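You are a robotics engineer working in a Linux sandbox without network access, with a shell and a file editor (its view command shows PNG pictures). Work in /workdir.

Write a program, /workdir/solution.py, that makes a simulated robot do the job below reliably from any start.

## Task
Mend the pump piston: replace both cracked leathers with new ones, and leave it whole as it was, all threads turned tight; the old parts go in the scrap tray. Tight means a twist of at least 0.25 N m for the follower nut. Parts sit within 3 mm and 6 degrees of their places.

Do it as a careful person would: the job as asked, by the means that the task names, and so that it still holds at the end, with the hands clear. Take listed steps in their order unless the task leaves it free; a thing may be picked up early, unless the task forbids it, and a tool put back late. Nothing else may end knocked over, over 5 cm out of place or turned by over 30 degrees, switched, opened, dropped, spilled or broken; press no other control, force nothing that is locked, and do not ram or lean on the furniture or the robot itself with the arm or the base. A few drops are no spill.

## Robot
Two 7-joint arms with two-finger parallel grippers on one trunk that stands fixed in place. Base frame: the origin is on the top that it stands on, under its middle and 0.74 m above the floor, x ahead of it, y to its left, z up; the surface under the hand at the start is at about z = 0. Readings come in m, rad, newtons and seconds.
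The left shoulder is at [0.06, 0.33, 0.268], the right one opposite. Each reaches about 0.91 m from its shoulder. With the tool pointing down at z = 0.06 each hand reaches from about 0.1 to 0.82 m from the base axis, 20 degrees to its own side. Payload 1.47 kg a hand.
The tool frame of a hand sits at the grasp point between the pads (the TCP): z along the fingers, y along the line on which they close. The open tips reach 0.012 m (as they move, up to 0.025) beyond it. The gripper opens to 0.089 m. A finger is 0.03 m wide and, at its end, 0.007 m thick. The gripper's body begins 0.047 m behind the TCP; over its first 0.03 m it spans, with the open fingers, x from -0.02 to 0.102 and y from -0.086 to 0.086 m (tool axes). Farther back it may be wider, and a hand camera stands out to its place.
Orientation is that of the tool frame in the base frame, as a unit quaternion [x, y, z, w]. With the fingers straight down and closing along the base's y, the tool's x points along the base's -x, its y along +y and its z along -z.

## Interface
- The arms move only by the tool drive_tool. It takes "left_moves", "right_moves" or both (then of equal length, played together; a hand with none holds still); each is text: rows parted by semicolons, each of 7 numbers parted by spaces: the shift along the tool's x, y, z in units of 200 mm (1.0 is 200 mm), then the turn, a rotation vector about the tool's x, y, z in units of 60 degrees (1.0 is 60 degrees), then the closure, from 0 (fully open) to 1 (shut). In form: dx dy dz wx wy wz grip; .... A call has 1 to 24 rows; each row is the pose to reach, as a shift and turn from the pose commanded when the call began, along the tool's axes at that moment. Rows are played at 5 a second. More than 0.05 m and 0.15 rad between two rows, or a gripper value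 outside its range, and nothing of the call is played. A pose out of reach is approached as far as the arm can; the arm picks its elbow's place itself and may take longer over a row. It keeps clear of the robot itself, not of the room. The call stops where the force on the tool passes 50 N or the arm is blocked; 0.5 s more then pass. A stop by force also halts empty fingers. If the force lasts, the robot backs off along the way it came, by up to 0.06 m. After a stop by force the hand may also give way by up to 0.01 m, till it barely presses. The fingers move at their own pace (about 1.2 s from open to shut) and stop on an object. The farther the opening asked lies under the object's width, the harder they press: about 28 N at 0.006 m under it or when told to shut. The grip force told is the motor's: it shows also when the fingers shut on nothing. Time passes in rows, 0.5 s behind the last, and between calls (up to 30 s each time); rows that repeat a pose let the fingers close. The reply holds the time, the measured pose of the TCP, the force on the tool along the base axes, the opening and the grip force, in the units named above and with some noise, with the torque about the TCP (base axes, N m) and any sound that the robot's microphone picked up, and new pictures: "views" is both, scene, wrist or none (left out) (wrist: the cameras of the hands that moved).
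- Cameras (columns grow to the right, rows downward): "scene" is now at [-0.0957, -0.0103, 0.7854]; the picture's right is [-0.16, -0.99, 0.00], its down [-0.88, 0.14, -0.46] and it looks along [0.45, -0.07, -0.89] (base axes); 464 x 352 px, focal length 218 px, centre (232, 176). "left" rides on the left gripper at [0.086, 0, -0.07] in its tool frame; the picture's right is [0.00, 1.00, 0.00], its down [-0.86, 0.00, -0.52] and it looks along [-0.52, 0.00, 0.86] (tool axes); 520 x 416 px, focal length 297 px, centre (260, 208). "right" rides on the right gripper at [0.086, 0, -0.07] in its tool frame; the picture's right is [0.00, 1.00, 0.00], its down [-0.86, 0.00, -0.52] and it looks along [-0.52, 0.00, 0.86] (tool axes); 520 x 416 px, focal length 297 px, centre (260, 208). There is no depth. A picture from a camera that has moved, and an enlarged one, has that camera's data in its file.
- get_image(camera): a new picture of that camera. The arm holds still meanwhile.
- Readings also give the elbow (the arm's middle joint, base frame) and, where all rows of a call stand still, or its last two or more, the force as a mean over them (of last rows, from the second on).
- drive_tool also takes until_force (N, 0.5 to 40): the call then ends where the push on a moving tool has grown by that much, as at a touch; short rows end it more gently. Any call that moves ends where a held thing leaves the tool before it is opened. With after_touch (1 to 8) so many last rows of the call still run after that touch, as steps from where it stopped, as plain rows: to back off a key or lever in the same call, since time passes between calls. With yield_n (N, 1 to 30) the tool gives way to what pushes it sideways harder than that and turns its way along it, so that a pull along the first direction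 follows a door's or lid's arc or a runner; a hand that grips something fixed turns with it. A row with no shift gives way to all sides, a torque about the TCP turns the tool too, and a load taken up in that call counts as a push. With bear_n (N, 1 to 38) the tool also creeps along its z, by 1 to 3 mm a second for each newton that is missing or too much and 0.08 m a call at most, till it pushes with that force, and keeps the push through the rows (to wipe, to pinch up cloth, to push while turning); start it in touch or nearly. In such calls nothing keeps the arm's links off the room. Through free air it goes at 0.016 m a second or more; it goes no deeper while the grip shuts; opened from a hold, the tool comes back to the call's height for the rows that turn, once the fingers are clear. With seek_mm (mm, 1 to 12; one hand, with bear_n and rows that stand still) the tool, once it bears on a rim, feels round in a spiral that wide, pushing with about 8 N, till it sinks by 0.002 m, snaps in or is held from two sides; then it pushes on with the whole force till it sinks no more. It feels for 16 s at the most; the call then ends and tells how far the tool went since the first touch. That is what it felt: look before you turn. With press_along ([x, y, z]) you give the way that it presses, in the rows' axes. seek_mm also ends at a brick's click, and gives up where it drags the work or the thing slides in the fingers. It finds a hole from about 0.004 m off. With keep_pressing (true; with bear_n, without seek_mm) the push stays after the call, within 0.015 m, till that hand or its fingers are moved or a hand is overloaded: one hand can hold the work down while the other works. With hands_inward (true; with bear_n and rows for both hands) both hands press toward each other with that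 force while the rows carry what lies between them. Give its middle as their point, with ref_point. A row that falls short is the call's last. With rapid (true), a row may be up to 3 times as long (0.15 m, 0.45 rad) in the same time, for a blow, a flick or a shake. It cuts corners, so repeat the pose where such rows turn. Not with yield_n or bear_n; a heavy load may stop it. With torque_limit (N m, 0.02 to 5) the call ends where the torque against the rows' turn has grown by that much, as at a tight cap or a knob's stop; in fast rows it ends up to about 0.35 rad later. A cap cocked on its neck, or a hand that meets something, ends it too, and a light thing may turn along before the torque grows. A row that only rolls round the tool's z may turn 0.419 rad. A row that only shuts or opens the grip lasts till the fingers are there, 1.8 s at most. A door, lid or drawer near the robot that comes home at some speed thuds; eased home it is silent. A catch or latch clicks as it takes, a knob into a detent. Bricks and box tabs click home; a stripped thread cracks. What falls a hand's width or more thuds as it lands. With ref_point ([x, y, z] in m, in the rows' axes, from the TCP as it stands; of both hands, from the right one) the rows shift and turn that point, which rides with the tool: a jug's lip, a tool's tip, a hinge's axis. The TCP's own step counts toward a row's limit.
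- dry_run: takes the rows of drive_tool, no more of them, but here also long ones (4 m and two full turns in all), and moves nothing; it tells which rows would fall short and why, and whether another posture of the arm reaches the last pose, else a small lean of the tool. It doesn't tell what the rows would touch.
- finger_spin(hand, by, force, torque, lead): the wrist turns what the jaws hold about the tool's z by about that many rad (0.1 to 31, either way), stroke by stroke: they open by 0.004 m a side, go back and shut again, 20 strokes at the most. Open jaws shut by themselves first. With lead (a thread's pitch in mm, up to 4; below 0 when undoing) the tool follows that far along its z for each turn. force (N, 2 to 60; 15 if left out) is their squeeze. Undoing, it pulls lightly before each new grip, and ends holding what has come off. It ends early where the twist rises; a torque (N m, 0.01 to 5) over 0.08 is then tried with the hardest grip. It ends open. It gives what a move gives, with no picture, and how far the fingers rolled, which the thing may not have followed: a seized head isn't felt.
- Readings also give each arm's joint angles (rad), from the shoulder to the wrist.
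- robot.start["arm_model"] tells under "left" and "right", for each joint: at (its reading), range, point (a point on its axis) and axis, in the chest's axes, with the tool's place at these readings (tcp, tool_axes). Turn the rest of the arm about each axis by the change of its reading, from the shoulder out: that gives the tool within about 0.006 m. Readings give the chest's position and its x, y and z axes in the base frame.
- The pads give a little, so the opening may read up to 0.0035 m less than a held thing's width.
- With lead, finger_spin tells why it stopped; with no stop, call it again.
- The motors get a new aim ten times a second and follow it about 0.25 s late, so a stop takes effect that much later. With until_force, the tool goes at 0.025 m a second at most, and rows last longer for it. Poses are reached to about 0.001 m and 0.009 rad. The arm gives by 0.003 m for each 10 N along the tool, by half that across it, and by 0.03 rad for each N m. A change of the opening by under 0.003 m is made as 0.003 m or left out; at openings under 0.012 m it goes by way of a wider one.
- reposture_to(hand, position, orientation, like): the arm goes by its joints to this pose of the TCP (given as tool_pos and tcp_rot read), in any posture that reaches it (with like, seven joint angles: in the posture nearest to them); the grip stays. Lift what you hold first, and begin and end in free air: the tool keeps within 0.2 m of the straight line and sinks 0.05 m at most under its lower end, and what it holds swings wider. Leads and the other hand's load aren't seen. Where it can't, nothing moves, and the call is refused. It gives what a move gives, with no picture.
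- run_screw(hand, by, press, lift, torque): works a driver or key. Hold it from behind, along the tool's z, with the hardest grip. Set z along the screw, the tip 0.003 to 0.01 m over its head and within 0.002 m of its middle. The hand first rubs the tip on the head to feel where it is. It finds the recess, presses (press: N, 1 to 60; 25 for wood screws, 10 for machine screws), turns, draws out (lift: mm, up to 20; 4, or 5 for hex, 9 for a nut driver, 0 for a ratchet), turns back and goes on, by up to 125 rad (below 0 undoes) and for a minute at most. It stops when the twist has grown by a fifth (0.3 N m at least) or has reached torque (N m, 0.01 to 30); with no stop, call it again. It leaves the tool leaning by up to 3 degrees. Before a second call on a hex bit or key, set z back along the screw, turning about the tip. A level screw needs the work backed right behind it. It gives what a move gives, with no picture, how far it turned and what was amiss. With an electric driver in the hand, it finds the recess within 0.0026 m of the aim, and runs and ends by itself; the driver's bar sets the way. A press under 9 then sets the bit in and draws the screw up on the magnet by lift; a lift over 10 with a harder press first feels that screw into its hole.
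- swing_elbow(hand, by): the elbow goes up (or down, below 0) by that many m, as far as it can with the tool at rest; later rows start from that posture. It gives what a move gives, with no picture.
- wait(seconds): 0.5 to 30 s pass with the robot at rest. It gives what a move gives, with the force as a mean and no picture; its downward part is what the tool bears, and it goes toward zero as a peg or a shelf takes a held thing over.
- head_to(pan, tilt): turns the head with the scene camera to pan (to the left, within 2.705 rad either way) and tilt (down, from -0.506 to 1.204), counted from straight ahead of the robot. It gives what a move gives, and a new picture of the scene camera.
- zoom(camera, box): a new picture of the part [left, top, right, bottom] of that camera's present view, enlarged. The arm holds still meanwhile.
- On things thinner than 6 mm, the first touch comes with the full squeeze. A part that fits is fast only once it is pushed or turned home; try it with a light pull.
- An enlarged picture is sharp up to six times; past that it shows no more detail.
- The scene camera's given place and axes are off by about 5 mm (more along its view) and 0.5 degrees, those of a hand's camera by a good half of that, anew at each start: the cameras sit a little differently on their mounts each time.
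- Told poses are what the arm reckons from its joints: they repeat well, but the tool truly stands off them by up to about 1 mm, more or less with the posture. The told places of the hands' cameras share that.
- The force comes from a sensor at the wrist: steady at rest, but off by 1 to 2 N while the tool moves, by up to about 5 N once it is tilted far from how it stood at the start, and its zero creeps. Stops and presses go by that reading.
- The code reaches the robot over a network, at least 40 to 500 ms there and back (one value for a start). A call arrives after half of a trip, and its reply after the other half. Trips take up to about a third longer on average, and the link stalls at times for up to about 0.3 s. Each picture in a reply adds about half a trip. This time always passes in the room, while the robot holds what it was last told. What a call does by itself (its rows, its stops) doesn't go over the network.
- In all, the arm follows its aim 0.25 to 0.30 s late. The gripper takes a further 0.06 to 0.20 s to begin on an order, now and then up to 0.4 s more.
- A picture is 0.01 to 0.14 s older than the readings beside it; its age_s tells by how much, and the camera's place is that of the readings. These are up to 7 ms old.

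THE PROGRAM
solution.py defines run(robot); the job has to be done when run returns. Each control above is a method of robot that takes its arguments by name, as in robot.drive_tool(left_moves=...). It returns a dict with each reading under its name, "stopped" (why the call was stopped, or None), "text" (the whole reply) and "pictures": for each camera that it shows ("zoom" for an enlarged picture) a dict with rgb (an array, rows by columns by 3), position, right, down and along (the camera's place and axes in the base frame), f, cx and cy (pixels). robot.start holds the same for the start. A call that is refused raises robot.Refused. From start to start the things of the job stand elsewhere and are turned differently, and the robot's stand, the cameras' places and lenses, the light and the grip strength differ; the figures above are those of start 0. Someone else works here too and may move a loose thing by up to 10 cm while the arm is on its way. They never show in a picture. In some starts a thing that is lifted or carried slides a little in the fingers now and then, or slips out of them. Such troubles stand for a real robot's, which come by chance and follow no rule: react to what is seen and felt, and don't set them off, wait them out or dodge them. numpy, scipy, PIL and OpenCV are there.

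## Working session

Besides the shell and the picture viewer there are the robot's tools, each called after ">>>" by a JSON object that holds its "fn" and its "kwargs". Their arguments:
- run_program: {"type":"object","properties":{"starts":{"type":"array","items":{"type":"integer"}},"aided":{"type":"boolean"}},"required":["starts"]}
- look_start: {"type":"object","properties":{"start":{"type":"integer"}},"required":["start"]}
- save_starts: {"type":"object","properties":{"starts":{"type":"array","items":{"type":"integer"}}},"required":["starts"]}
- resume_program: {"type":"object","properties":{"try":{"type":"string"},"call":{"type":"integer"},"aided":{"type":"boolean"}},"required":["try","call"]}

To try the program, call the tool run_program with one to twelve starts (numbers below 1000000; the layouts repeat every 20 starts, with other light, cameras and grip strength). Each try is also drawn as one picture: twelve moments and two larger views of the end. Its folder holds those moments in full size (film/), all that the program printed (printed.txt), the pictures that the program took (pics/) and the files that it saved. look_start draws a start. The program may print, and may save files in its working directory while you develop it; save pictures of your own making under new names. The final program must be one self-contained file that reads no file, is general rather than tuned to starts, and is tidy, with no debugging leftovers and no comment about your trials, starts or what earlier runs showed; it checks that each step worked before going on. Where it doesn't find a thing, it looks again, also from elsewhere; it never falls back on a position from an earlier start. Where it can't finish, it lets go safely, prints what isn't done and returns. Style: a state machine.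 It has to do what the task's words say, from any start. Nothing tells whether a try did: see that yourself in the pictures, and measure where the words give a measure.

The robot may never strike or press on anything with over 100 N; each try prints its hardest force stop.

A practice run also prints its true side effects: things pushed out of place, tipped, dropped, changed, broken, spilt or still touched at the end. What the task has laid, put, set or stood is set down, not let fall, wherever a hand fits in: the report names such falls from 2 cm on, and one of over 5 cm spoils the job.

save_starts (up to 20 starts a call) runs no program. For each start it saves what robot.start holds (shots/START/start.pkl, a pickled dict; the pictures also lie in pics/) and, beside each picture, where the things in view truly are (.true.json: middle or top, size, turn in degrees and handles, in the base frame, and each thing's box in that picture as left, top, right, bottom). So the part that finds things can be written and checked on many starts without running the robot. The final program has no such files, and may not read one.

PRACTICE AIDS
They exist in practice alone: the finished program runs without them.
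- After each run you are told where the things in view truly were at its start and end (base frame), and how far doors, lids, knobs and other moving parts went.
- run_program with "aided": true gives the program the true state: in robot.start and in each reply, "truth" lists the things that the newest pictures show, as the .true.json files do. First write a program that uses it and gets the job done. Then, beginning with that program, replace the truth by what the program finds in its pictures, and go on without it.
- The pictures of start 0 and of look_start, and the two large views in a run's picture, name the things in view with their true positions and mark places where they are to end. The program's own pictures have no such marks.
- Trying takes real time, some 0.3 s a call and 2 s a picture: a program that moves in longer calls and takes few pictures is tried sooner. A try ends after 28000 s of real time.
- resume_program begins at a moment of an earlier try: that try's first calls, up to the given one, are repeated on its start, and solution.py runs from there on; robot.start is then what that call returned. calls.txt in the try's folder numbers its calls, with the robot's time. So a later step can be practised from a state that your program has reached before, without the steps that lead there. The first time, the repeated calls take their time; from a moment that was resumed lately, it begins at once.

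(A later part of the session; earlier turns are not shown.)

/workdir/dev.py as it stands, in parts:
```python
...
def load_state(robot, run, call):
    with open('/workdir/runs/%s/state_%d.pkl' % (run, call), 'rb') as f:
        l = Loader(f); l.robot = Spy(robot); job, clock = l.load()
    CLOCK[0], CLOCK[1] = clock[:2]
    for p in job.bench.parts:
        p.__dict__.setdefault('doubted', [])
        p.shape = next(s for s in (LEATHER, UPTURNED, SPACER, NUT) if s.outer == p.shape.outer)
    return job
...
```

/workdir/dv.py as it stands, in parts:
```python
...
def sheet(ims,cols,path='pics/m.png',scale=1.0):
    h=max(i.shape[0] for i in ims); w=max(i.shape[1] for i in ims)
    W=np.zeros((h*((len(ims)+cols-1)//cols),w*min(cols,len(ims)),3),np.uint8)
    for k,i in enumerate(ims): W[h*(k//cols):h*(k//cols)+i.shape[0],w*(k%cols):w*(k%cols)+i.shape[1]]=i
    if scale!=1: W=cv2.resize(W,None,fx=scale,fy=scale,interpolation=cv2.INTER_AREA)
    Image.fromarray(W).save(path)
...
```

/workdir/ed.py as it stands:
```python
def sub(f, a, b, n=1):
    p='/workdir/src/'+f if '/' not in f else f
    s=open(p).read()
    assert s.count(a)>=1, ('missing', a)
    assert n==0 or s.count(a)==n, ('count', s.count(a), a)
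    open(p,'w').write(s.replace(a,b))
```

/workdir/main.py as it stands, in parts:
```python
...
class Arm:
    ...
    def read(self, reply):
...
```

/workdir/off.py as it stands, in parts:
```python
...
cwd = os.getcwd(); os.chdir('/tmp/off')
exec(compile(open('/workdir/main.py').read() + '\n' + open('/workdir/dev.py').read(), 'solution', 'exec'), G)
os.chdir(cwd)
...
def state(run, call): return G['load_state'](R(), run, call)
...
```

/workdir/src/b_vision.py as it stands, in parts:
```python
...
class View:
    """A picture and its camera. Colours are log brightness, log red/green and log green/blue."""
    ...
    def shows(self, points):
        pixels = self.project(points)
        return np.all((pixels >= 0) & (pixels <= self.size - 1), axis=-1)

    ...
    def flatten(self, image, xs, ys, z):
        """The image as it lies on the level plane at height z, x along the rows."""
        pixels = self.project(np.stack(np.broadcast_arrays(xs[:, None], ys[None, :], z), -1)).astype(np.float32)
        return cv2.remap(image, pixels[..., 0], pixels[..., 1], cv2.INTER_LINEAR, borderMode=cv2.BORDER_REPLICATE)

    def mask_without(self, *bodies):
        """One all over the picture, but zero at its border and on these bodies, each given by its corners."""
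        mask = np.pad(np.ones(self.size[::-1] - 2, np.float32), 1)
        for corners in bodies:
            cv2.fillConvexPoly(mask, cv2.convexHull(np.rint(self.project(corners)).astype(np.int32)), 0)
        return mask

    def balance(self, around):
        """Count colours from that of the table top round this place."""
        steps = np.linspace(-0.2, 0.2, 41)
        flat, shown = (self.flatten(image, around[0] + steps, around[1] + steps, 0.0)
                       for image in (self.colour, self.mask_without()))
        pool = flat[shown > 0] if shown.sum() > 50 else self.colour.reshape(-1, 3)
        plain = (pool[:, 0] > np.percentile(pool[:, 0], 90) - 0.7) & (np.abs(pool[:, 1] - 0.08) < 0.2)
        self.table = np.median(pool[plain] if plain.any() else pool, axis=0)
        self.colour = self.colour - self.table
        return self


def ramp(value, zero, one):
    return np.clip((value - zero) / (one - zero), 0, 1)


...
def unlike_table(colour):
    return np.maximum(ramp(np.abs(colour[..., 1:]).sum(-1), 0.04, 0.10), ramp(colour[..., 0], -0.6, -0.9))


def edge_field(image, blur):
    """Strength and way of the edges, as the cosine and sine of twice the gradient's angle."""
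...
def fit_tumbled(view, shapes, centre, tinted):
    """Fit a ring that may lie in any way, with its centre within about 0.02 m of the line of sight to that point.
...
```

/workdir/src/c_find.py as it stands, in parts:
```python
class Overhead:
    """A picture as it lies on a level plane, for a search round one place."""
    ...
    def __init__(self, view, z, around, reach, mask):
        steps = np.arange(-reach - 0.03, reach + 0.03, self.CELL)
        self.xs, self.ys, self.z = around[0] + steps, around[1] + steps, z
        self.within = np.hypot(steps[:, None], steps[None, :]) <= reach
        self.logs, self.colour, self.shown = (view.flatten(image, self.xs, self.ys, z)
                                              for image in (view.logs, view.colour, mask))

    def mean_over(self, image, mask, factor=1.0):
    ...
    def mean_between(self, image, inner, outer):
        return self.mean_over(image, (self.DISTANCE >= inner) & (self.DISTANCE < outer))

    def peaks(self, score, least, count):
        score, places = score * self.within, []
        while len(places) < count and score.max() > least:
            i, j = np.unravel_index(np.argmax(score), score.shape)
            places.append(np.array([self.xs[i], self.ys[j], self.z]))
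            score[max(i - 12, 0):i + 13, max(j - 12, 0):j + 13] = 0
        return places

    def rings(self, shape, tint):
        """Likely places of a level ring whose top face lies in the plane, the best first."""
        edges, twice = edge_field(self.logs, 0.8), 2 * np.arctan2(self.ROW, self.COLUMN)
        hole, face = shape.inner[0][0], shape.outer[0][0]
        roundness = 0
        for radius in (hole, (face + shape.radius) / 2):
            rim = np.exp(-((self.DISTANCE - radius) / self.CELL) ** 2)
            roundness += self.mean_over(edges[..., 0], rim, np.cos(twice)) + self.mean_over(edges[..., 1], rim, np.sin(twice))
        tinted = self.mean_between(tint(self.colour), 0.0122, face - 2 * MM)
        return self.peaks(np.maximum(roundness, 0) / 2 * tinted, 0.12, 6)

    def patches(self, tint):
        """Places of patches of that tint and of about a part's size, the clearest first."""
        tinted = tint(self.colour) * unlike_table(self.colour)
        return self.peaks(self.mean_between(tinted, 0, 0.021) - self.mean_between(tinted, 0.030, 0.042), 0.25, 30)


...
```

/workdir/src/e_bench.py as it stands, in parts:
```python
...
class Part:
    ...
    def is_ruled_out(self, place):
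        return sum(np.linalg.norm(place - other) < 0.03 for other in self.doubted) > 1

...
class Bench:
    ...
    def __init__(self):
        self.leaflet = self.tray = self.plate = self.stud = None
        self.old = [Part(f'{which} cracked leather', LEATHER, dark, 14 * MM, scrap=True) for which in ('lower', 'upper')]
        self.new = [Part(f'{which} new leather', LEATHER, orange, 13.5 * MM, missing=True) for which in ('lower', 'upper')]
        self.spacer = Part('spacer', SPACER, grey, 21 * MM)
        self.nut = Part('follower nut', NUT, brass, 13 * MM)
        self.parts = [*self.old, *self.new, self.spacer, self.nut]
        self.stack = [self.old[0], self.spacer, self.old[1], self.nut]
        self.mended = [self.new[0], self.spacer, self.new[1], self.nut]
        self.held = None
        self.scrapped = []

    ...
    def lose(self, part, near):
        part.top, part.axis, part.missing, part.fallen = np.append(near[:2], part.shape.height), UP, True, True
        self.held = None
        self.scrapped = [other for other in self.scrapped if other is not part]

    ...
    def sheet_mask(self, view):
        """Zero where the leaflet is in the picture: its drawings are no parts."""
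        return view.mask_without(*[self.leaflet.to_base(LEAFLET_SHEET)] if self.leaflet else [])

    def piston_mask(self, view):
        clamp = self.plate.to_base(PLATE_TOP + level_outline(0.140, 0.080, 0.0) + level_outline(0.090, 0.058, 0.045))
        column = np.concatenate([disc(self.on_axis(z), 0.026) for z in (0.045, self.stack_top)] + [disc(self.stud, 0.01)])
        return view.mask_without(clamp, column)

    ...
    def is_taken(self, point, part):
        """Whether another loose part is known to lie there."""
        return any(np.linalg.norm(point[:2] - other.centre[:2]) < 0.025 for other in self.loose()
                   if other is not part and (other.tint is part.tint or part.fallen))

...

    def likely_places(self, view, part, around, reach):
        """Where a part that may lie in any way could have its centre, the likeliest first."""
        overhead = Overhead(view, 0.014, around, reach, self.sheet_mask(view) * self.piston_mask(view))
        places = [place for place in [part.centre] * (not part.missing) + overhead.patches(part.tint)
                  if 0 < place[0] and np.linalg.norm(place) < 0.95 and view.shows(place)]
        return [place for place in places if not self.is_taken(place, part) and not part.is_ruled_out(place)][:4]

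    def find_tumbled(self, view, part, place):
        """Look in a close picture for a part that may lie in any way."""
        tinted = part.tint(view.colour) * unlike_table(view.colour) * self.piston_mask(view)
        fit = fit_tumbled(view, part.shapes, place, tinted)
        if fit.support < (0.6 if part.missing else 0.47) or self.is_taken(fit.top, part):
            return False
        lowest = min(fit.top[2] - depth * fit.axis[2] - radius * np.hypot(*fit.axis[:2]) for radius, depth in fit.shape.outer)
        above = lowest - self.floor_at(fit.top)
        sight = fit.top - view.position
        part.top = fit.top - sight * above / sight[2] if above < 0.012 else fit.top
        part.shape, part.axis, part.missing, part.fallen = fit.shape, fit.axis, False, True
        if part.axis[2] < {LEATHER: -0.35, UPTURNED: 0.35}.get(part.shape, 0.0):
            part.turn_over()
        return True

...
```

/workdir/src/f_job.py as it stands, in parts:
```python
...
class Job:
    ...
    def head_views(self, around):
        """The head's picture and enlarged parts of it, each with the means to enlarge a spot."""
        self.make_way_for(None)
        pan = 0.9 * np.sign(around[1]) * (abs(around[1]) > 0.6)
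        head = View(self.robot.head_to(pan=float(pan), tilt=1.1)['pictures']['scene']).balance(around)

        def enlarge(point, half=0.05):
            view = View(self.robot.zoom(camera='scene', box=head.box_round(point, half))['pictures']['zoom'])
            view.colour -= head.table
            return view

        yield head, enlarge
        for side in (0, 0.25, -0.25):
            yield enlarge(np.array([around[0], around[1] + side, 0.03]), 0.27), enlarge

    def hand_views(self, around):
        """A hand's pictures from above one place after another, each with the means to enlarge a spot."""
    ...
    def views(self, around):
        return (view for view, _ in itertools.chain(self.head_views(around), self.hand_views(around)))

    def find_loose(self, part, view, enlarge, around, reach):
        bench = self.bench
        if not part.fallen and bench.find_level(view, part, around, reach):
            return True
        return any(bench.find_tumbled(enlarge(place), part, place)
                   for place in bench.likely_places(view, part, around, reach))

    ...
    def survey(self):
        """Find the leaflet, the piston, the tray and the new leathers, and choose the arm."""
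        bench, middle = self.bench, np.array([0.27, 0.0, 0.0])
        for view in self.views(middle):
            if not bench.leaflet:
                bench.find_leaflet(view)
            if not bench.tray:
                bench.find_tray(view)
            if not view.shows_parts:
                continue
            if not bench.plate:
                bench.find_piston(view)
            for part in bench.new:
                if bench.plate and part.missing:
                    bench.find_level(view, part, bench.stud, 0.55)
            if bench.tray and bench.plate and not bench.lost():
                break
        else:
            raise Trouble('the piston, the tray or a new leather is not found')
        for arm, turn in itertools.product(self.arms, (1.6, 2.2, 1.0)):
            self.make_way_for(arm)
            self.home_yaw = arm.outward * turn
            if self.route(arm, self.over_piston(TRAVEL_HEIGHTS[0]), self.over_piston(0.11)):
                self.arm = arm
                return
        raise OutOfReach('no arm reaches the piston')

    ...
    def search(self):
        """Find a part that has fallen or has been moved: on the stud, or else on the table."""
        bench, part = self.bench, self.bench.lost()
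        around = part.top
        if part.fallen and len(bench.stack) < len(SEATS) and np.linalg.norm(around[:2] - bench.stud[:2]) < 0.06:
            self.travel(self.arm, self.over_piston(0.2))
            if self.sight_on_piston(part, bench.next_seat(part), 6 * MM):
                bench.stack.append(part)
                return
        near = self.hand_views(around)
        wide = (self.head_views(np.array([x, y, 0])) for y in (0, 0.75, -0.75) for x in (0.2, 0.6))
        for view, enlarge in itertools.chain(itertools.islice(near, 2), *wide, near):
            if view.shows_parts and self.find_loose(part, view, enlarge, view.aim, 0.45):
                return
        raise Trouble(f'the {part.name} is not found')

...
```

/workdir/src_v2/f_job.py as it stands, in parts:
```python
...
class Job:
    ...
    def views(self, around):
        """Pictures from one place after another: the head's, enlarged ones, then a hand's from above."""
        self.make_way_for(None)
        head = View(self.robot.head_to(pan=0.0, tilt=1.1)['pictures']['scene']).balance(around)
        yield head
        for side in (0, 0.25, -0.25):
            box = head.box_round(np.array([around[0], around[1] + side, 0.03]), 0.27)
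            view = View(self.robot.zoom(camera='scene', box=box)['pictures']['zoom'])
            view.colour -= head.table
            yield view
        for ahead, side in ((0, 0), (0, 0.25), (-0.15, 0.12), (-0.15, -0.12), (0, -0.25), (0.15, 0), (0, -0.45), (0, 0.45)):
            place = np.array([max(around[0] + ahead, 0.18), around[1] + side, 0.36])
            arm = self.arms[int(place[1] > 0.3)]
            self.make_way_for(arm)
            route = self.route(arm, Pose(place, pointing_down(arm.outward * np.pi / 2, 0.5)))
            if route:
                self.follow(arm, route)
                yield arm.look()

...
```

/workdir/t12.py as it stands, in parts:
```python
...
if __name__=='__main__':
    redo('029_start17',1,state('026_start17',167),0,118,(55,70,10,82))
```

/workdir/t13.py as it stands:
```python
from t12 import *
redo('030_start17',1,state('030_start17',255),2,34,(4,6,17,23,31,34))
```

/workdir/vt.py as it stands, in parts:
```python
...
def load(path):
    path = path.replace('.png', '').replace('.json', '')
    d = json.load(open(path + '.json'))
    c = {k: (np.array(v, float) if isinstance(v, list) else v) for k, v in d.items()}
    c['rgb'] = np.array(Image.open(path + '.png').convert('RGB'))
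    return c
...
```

View /workdir/pics/m.png

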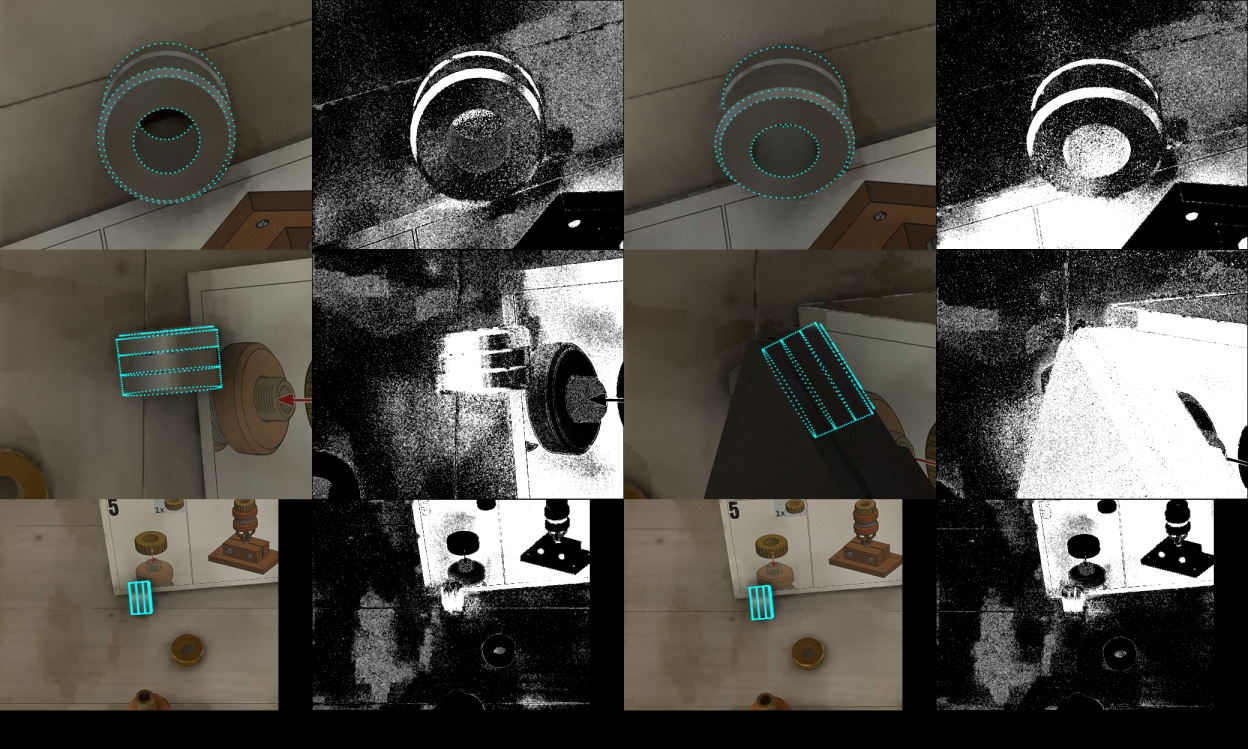

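```bash
cd /workdir && python3 - <<'E'
from ed import sub
sub('b_vision.py','''    def balance(self, around):''','''    def change_from(self, earlier):
        """How clearly each pixel differs from an earlier picture of the same view."""
        change = cv2.GaussianBlur(self.logs - earlier.logs, (0, 0), 0.8)
        change = np.linalg.norm(change - np.median(change, axis=(0, 1)), axis=2)
        return ramp(change, 2.5 * np.median(change), 5 * np.median(change) + 0.03)

    def balance(self, around):''')
sub('c_find.py','''        self.logs, self.colour, self.shown = (view.flatten(image, self.xs, self.ys, z)
                                              for image in (view.logs, view.colour, mask))
''','''        self.view, self.flatten = view, partial(view.flatten, xs=self.xs, ys=self.ys, z=z)
        self.shown = self.flatten(mask)
''')
sub('c_find.py','''edge_field(self.logs, 0.8)''','''edge_field(self.flatten(self.view.logs), 0.8)''')
sub('c_find.py','''tint(self.colour), 0.0122''','''tint(self.flatten(self.view.colour)), 0.0122''')
sub('c_find.py','''    def patches(self, tint):
        """Places of patches of that tint and of about a part's size, the clearest first."""
        tinted = tint(self.colour) * unlike_table(self.colour)
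        return self.peaks(self.mean_between(tinted, 0, 0.021) - self.mean_between(tinted, 0.030, 0.042), 0.25, 30)''',
'''    def patches(self, image):
        """Places where the image is high over about a part's size, the clearest first."""
        flat = self.flatten(image)
        return self.peaks(self.mean_between(flat, 0, 0.021) - self.mean_between(flat, 0.030, 0.042), 0.25, 30)''')
sub('c_find.py','''            score[max(i - 12, 0):i + 13, max(j - 12, 0):j + 13] = 0''','''            score[max(i - 16, 0):i + 17, max(j - 16, 0):j + 17] = 0''')
sub('e_bench.py','''        self.leaflet = self.tray = self.plate = self.stud = None
''','''        self.leaflet = self.tray = self.plate = self.stud = None
        self.first_view = None          # the head's picture before the work began
''')
s=open('src/e_bench.py').read()
i=s.index('    def likely_places'); j=s.index('        lowest = min(')
s=s[:i]+'''    def tinted(self, view, part):
        """How like the part each pixel is, off the piston."""
        colour = cv2.GaussianBlur(view.colour, (0, 0), 1.2)
        return part.tint(colour) * unlike_table(colour) * self.piston_mask(view)

    def likely_places(self, view, part, around, reach):
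        """Where a part that may lie in any way could have its centre, with the support that a fit needs there."""
        if view.shows_parts:
            signs, needed = self.tinted(view, part) * self.sheet_mask(view), 0.55
        else:
            signs, needed = view.change_from(self.first_view) * self.piston_mask(view), 0.45
        patches = Overhead(view, 0.014, around, reach, view.mask_without()).patches(signs)
        places = [(part.centre, 0.38)] * (not part.missing) + [(place, needed) for place in patches]
        return [(place, needed) for place, needed in places if 0 < place[0] and np.linalg.norm(place) < 0.95
                and view.shows(place) and not self.is_taken(place, part) and not part.is_ruled_out(place)][:6]

    def find_tumbled(self, view, part, place, needed):
        """Look in a close picture for a part that may lie in any way."""
        fit = fit_tumbled(view, part.shapes, place, self.tinted(view, part))
        if fit.support < needed or self.is_taken(fit.top, part):
            return False
'''+s[j:]
open('src/e_bench.py','w').write(s)
sub('f_job.py','''        pan = 0.9 * np.sign(around[1]) * (abs(around[1]) > 0.6)
        head = View(self.robot.head_to(pan=float(pan), tilt=1.1)''','''        head = View(self.robot.head_to(pan=0.0, tilt=1.1)''')
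sub('f_job.py','''        return any(bench.find_tumbled(enlarge(place), part, place)
                   for place in bench.likely_places(view, part, around, reach))''','''        return any(bench.find_tumbled(enlarge(place), part, place, needed)
                   for place, needed in bench.likely_places(view, part, around, reach))''')
sub('f_job.py','''        for view in self.views(middle):
''','''        for view in self.views(middle):
            bench.first_view = bench.first_view or view
''')
sub('f_job.py','''        near = self.hand_views(around)
        wide = (self.head_views(np.array([x, y, 0])) for y in (0, 0.75, -0.75) for x in (0.2, 0.6))
        for view, enlarge in itertools.chain(itertools.islice(near, 2), *wide, near):
            if view.shows_parts and self.find_loose(part, view, enlarge, view.aim, 0.45):
                return
''','''        near, wide = self.hand_views(around), self.head_views(around)
        for view, enlarge in itertools.chain(itertools.islice(near, 1), wide, near):
            if self.find_loose(part, view, enlarge, view.aim, 0.45 if view.shows_parts else 0.9):
                return
''')
sub('/workdir/dev.py','''    for p in job.bench.parts:
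''','''    if not hasattr(job.bench, 'first_view'):
        import json, glob
        from PIL import Image
        f = sorted(glob.glob('/workdir/runs/026_start%s/pics/*_scene.json' % run.split('start')[1]))[1]
        job.bench.first_view = View(dict(json.load(open(f)), rgb=np.array(Image.open(f[:-4] + 'png').convert('RGB'))))
    for p in job.bench.parts:
''')
E
python3 build.py; python3 - <<'E'
from off import *
import dv,time
ims=[]
for run,call in (('030_start17',255),('029_start17',None)):
    job=state('030_start17',255); b=job.bench; b.lose(b.spacer,b.stud)
    f=[f for f in sorted(glob.glob(f'runs/{run}/pics/*_scene.png'))][0]
    p=load(f); v=View(p).balance(b.stud); t=time.time()
    print(f,[(q.round(3)) for q,_ in b.likely_places(v,b.spacer,v.aim,0.9)],time.time()-t)
    ims+=[p['rgb'],np.dstack([v.change_from(b.first_view)*255]*3).astype(np.uint8)]
dv.sheet(ims,2,scale=1.1)
E
```

```text
runs/030_start17/pics/312_scene.png [array([ 0.113, -0.347,  0.014]), array([0.555, 0.076, 0.014]), array([0.116, 0.326, 0.014]), array([ 0.746, -0.13 ,  0.014]), array([ 0.746, -0.263,  0.014]), array([0.287, 0.197, 0.014])] 0.29676342010498047
runs/029_start17/pics/486_scene.png [array([0.056, 0.841, 0.014]), array([0.057, 0.38 , 0.014]), array([0.123, 0.41 , 0.014]), array([ 0.113, -0.346,  0.014]), array([0.203, 0.875, 0.014]), array([0.042, 0.511, 0.014])] 0.21270394325256348
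```

View /workdir/pics/m.png

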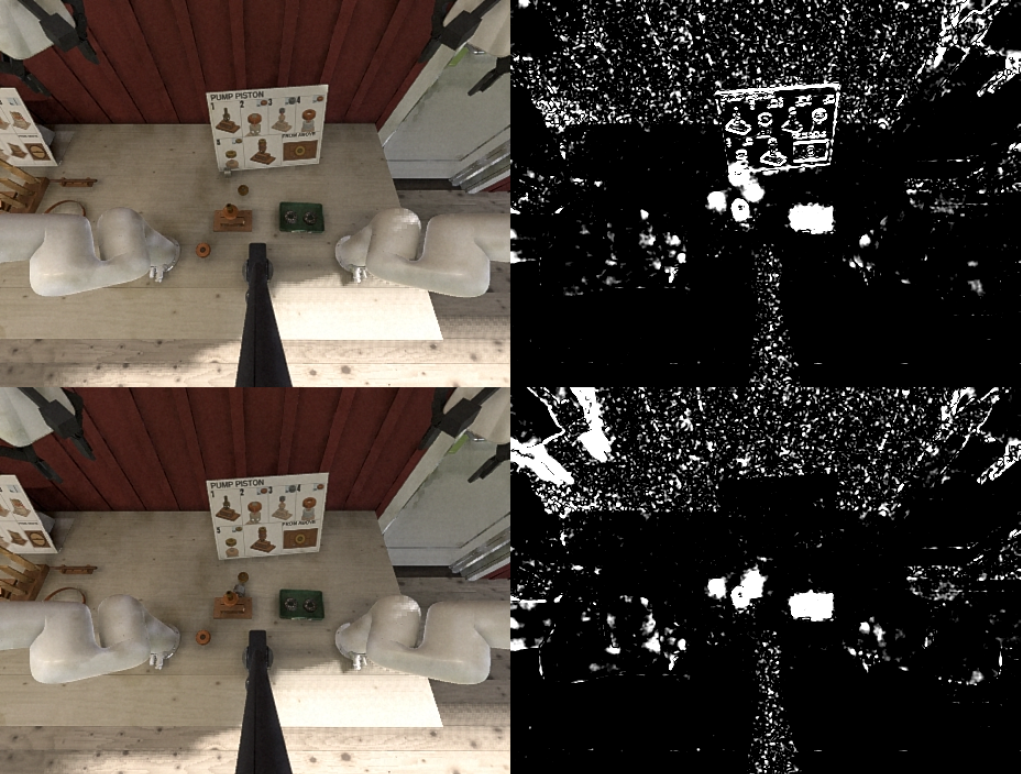

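```bash
cd /workdir && wc -l src/*.py && cat src/a_head.py src/b_vision.py
```

```text
   62 src/a_head.py
  300 src/b_vision.py
   92 src/c_find.py
  291 src/d_arm.py
  232 src/e_bench.py
  646 src/f_job.py
 1623 total
"""Mend the pump piston.

The follower nut comes off, the two cracked leathers go to the scrap tray, the stack is
built up again (leather, spacer, leather, nut) and the nut is turned tight.
Lengths are in m and angles in rad, in the base frame unless said otherwise.
"""
import itertools
from collections import Counter
from dataclasses import dataclass, field, replace
from functools import partial

import cv2
import numpy as np
from scipy.ndimage import map_coordinates
from scipy.optimize import least_squares
from scipy.spatial.transform import Rotation

UP = np.array([0.0, 0.0, 1.0])
MM = 0.001


# ------------------------------------------------------------------ the things of the job

@dataclass(frozen=True)
class Shape:
    """A ring, told by its rims as (radius, depth under the top face), from the top down."""
    outer: tuple
    inner: tuple
    bands: tuple = ()           # further outer rims, which show only from the side
    post: float = 0.0           # how far the stud stands out of its hole

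    @property
    def radius(self):
        return max(radius for radius, _ in self.outer)

    @property
    def height(self):
        return self.outer[-1][1]


def shape_in_mm(*lists_of_rims):
    return Shape(*(tuple((r * MM, d * MM) for r, d in rims) for rims in lists_of_rims))


LEATHER = shape_in_mm([(22.7, 0), (25.4, 16)], [(10.3, 0), (10.3, 4)])
UPTURNED = shape_in_mm([(25.4, 0), (22.7, 16)], [(22.9, 0), (20.5, 12), (10.3, 12), (10.3, 16)])   # a leather, cup up
SPACER = shape_in_mm([(19.9, 0), (21.5, 1.6), (21.0, 27)], [(10.4, 0), (10.4, 27)], [(21.2, 9), (21.2, 18)])
NUT = shape_in_mm([(20.1, 0), (20.8, 16)], [(10.25, 0), (10.25, 16)])
NUT_ON_STUD = shape_in_mm([(20.1, 0)], [(10.25, 0), (8.4, 4), (6.0, 4)])

STUD_RADIUS, STUD_TOP = 0.0099, 0.147
SEATS = (0.104, 0.131, 0.135, 0.151)    # top faces on the piston: leather, spacer, leather, nut
TRAY_FLOOR = 0.004
TIGHTEN_TO = 0.40                       # N m, safely over the 0.25 that is asked for


class Trouble(Exception):
    """A step did not work as it should."""


class OutOfReach(Trouble):
    """An arm cannot get somewhere from the posture that it is in."""


# ------------------------------------------------------------------ seeing

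class View:
    """A picture and its camera. Colours are log brightness, log red/green and log green/blue."""

    def __init__(self, picture, position=None):
        self.logs = np.log(np.asarray(picture['rgb'], np.float32)[..., :3] + 12)
        red, green, blue = np.moveaxis(self.logs, 2, 0)
        self.colour = np.dstack([self.logs.mean(2), red - green, green - blue])
        self.position = np.array(picture['position'] if position is None else position, float)
        self.axes = np.array([picture['right'], picture['down'], picture['along']], float)
        self.f = picture['f']
        self.middle = np.array([picture['cx'], picture['cy']]) - 0.5
        self.size = np.array(self.logs.shape[1::-1])

    def project(self, points):
        local = (np.asarray(points) - self.position) @ self.axes.T
        return self.middle + self.f * local[..., :2] / np.maximum(local[..., 2:], 0.01)

    def shows(self, points):
        pixels = self.project(points)
        return np.all((pixels >= 0) & (pixels <= self.size - 1), axis=-1)

    @property
    def aim(self):
        """The point of the table top in the middle of the picture."""
        ray = np.append((self.size / 2 - self.middle) / self.f, 1) @ self.axes
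        return self.position - ray * self.position[2] / min(ray[2], -0.2)

    @property
    def shows_parts(self):
        """Whether it is fine enough for that."""
        return self.scale_at(self.aim) > 400

    def scale_at(self, point):
        """Pixels to the metre at that point."""
        return self.f / max((point - self.position) @ self.axes[2], 0.03)

    def box_round(self, point, half):
        """The part of the picture that shows so much to each side of a point."""
        reach = np.clip(half * self.scale_at(point) / self.size[1], 0.09, 0.5) * self.size
        middle = np.clip(self.project(point), reach, self.size - reach)
        return [int(round(edge)) for edge in (*(middle - reach), *(middle + reach))]

    def sample(self, image, points):
        """The image's values at these points; zero where the picture does not reach."""
        column, row = np.moveaxis(np.rint(self.project(points)).astype(int), -1, 0)
        inside = (column >= 0) & (column < self.size[0]) & (row >= 0) & (row < self.size[1])
        values = image[row * inside, column * inside]
        return values * (inside if image.ndim == 2 else inside[..., None])

    def flatten(self, image, xs, ys, z):
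        """The image as it lies on the level plane at height z, x along the rows."""
        pixels = self.project(np.stack(np.broadcast_arrays(xs[:, None], ys[None, :], z), -1)).astype(np.float32)
        return cv2.remap(image, pixels[..., 0], pixels[..., 1], cv2.INTER_LINEAR, borderMode=cv2.BORDER_REPLICATE)

    def mask_without(self, *bodies):
        """One all over the picture, but zero at its border and on these bodies, each given by its corners."""
        mask = np.pad(np.ones(self.size[::-1] - 2, np.float32), 1)
        for corners in bodies:
            cv2.fillConvexPoly(mask, cv2.convexHull(np.rint(self.project(corners)).astype(np.int32)), 0)
        return mask

    def change_from(self, earlier):
        """How clearly each pixel differs from an earlier picture of the same view."""
        change = cv2.GaussianBlur(self.logs - earlier.logs, (0, 0), 0.8)
        change = np.linalg.norm(change - np.median(change, axis=(0, 1)), axis=2)
        return ramp(change, 2.5 * np.median(change), 5 * np.median(change) + 0.03)

    def balance(self, around):
        """Count colours from that of the table top round this place."""
        steps = np.linspace(-0.2, 0.2, 41)
        flat, shown = (self.flatten(image, around[0] + steps, around[1] + steps, 0.0)
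                       for image in (self.colour, self.mask_without()))
        pool = flat[shown > 0] if shown.sum() > 50 else self.colour.reshape(-1, 3)
        plain = (pool[:, 0] > np.percentile(pool[:, 0], 90) - 0.7) & (np.abs(pool[:, 1] - 0.08) < 0.2)
        self.table = np.median(pool[plain] if plain.any() else pool, axis=0)
        self.colour = self.colour - self.table
        return self


def ramp(value, zero, one):
    return np.clip((value - zero) / (one - zero), 0, 1)


def orange(colour):
    return ramp(colour[..., 1], 0.12, 0.24) * ramp(colour[..., 2], 0.05, 0.15) \
        * ramp(colour[..., 2] - colour[..., 1], 0.22, 0.10)


def brass(colour):
    return ramp(colour[..., 2], 0.15, 0.30) * ramp(colour[..., 2] - colour[..., 1], 0.0, 0.15)


def grey(colour):
    return ramp(colour[..., 1], 0.16, 0.08) * ramp(colour[..., 1], -0.22, -0.14) * ramp(colour[..., 2], 0.12, 0.02)


def dark(colour):
    return ramp(colour[..., 0], -0.3, -0.6) * grey(colour)


def green(colour):
    return ramp(colour[..., 1], -0.08, -0.17)


def white(colour):
    return ramp(colour[..., 0], 0.05, 0.3) * ramp(np.abs(colour[..., 1]), 0.25, 0.15)


def unlike_table(colour):
    return np.maximum(ramp(np.abs(colour[..., 1:]).sum(-1), 0.04, 0.10), ramp(colour[..., 0], -0.6, -0.9))


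def edge_field(image, blur):
    """Strength and way of the edges, as the cosine and sine of twice the gradient's angle."""
    smooth = cv2.GaussianBlur(image, (0, 0), blur)
    along_x, along_y = (cv2.Sobel(smooth, cv2.CV_32F, *order) for order in ((1, 0), (0, 1)))
    xx, yy, xy = (along_x ** 2).sum(2), (along_y ** 2).sum(2), (along_x * along_y).sum(2)
    power = xx + yy
    return np.dstack([xx - yy, 2 * xy]) / (power + 6 * np.median(power) + 1e-4)[..., None]


def visible_rims(shape, eye):
    """Points of a ring's rims that are seen from eye, and points a little farther round."""
    points, onward = [], []
    away = np.hypot(eye[0], eye[1])
    from_side = bool(eye[2] < 0.9 * away)
    for rims, side in ((shape.outer + shape.bands * from_side, 1), (shape.inner, -1)):
        for radius, depth in rims:
            angle = np.linspace(0, 2 * np.pi, int(24 + 2000 * radius), endpoint=False)
            ring, beside = (np.stack(np.broadcast_arrays(radius * np.cos(a), radius * np.sin(a), -depth), -1)
                            for a in (angle, angle + 0.01))
            seen = np.ones(len(ring), bool)
            for other, level in rims:
                if level < depth:
                    crossing = ring + (eye - ring) * (depth - level) / (eye[2] + depth)
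                    seen &= side * (np.hypot(crossing[:, 0], crossing[:, 1]) - other) > 0.6 * MM
            if shape.post > 0:
                for share in np.linspace(0, 1, 12):
                    crossing = ring + (eye - ring) * (depth + share * shape.post) / (eye[2] + depth)
                    seen &= np.hypot(crossing[:, 0], crossing[:, 1]) > STUD_RADIUS
            points.append(ring[seen])
            onward.append(beside[seen])
    if from_side:                       # its flanks show as two lines
        depth = np.arange(2 * MM, shape.height, MM)
        radius = np.interp(depth, *np.transpose(shape.outer)[::-1])
        for way in (1, -1):
            angle = np.arctan2(eye[1], eye[0]) + way * np.arccos(min(shape.radius / away, 1))
            points.append(np.stack([radius * np.cos(angle), radius * np.sin(angle), -depth], -1))
            onward.append(points[-1] - 0.2 * MM * UP)
    return np.concatenate(points), np.concatenate(onward)


def unit(vector):
    return vector / np.maximum(np.linalg.norm(vector, axis=-1, keepdims=True), 1e-12)


def tilt_onto(start, end):
    """The least turn that takes one direction to another."""
    hinge = np.cross(start, end)
    if np.linalg.norm(hinge) < 1e-9:
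        hinge = np.cross(start, [0.6, 0.8, 0.0])
    return Rotation.from_rotvec(unit(hinge) * np.arccos(np.clip(np.dot(start, end), -1, 1)))


@dataclass
class Fit:
    shape: Shape
    top: np.ndarray
    axis: np.ndarray
    support: float
    colour: np.ndarray


def fit_ring(view, shape, top, axis, freedoms):
    """Fit a ring's rims to a picture.

    top is the middle of its top face and axis stands out of that face. Each freedom is
    (shift, turn, reach, step): a way in which the ring may lie off, and how far to search.
    """
    frame = tilt_onto(UP, axis)
    shifts, turns = (np.array([freedom[k] for freedom in freedoms], float) for k in (0, 1))
    scale = view.scale_at(top)

    def pose(amounts):
        return top + amounts @ shifts, Rotation.from_rotvec(amounts @ turns) * frame

    def rims_at(amounts):
        origin, turn = pose(amounts)
        return visible_rims(shape, turn.inv().apply(view.position - origin))

    def pixels(amounts, points):
        origin, turn = pose(amounts)
        return view.project(origin[..., None, :] + points @ np.swapaxes(turn.as_matrix(), -1, -2))

    def across(amounts, rims):
        spots = pixels(amounts, rims[0])
        return spots, unit(pixels(amounts, rims[1]) - spots)[..., ::-1] * [1, -1]

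    def agreement(edges, amounts, rims):
        spots, normal = across(amounts, rims)
        column, row = np.moveaxis(np.clip(np.rint(spots), 0, view.size - 1).astype(int), -1, 0)
        found = edges[row, column]
        return found[..., 0] * (normal[..., 0] ** 2 - normal[..., 1] ** 2) \
            + found[..., 1] * 2 * normal[..., 0] * normal[..., 1]

    coarse = edge_field(view.logs, max(0.8, 0.45 * MM * scale))
    grid = np.array(list(itertools.product(*(np.arange(-round(reach / step), round(reach / step) + 1) * step
                                             for _, _, reach, step in freedoms))))
    rims = rims_at(np.zeros(len(freedoms)))
    scores = np.concatenate([agreement(coarse, batch, rims).mean(-1)
                             for batch in np.array_split(grid, 1 + len(grid) // 1500)])
    amounts = grid[np.argmax(scores)]

    blur = max(0.7, 0.14 * MM * scale)
    smooth = np.moveaxis(cv2.GaussianBlur(view.logs, (0, 0), blur), 2, 0)
    steps = np.array([freedom[3] for freedom in freedoms])
    for window in np.maximum(np.array([1.2, 0.8, 0.5, 0.35]) * MM * scale, 1.5):
        rims = rims_at(amounts)
        spots, normal = across(amounts, rims)
        offsets = np.linspace(-window, window, 25)
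        line = spots[:, None] + offsets[None, :, None] * normal[:, None]
        rise = sum((map_coordinates(channel, (line + 0.7 * normal[:, None]).T[::-1], order=1, mode='nearest')
                    - map_coordinates(channel, (line - 0.7 * normal[:, None]).T[::-1], order=1, mode='nearest')) ** 2
                   for channel in smooth).T ** 0.5
        peak = np.argmax(rise, axis=1)
        strength = rise.max(1)
        weight = np.sqrt(strength / (strength + 0.05)) * (peak > 0) * (peak < len(offsets) - 1)
        edge = spots + offsets[peak, None] * normal
        before = amounts

        def misfit(change):
            gaps = ((pixels(before + change * steps, rims[0]) - edge) * normal).sum(1)
            return np.concatenate([weight * gaps / (0.25 * window), 0.3 * change])

        amounts = before + steps * least_squares(misfit, np.zeros(len(steps)), loss='cauchy', diff_step=None).x

    origin, turn = pose(amounts)
    support = agreement(edge_field(view.logs, 1.3 * blur), amounts, rims_at(amounts)).mean()
    angle = np.linspace(0, 2 * np.pi, 60)
    face = origin + turn.apply(0.74 * shape.outer[0][0] * np.stack([np.cos(angle), np.sin(angle), 0 * angle], -1))
    return Fit(shape, origin, turn.apply(UP), float(support), view.sample(view.colour, face))


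def shift(way, reach, step=MM):
    return way, (0, 0, 0), reach, step


def tilt(hinge, reach, step=0.06):
    return (0, 0, 0), hinge, reach, step


def sliding(reach):
    return [shift((1, 0, 0), reach), shift((0, 1, 0), reach)]


def fit_tumbled(view, shapes, centre, tinted):
    """Fit a ring that may lie in any way, with its centre within about 0.02 m of the line of sight to that point.

    tinted is an image of how like the ring each pixel is; the fit's support counts how well the ring stands out in it.
    """
    scale, spot = view.scale_at(centre), view.project(centre)
    shrink = min(1.0, 1 / (MM * scale))
    logs, tinted = (cv2.resize(image.astype(np.float32), None, fx=shrink, fy=shrink, interpolation=cv2.INTER_AREA)
                    for image in (view.logs, tinted))
    signs = np.dstack([edge_field(logs, 0.8), 0.5 * tinted])
    signs = cv2.getRectSubPix(signs, (121, 121), tuple((spot + 0.5) * shrink - 0.5))

    def pattern(shape, top, axis, half):
        """Weights for the signs: the way of the ring's edges, and its outline against the band round it."""
        turn = tilt_onto(UP, axis)
        points, onward = ((view.project(top + turn.apply(rim)) - spot) * shrink + half
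                          for rim in visible_rims(shape, turn.inv().apply(view.position - top)))
        cells, twice = np.clip(np.rint(points), 0, 2 * half).astype(np.int32), 2 * np.arctan2(*(onward - points).T[::-1])
        edges = np.zeros((2 * half + 1, 2 * half + 1, 2), np.float32)
        edges[cells[:, 1], cells[:, 0]] = -np.stack([np.cos(twice), np.sin(twice)], -1)
        inside = cv2.fillConvexPoly(np.zeros_like(edges[..., 0]), cv2.convexHull(cells), 1)
        band = cv2.dilate(inside, np.ones((11, 11))) - inside
        return np.dstack([edges / np.square(edges).sum(), inside / inside.sum() - band / band.sum()])

    facing, guesses = tilt_onto(UP, unit(view.position - centre)), []
    for shape, k in itertools.product(shapes, range(400)):
        slope, bearing = np.arccos(1 - (k + 0.5) / 400), 2.39996 * k        # an even spread over half a sphere
        axis = facing.apply([np.sin(slope) * np.cos(bearing), np.sin(slope) * np.sin(bearing), np.cos(slope)])
        top = centre + shape.height / 2 * axis
        _, score, _, best = cv2.minMaxLoc(cv2.matchTemplate(signs, pattern(shape, top, axis, 38), cv2.TM_CCORR))
        guesses.append((score, shape, top + (np.array(best) - 22) / (shrink * scale) @ view.axes[:2], axis))
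    fits = []
    for _, shape, top, axis in sorted(guesses, key=lambda guess: -guess[0]):
        if len(fits) < 5 and all(fit.shape is not shape or fit.axis @ axis < 0.96 for fit in fits):
            hinges = tilt_onto(UP, axis).as_matrix().T[:2]
            depth = 0.01 * np.linalg.norm(top - view.position)
            fit = fit_ring(view, shape, top, axis, [*(shift(way, MM) for way in view.axes[:2]),
                                                    shift(unit(top - view.position), 2 * depth, depth),
                                                    *(tilt(hinge, 0.06) for hinge in hinges)])
            fits.append(replace(fit, support=0.5 * fit.support + (pattern(shape, fit.top, fit.axis, 60) * signs).sum() / 1.5))
    return max(fits, key=lambda fit: fit.support)
```

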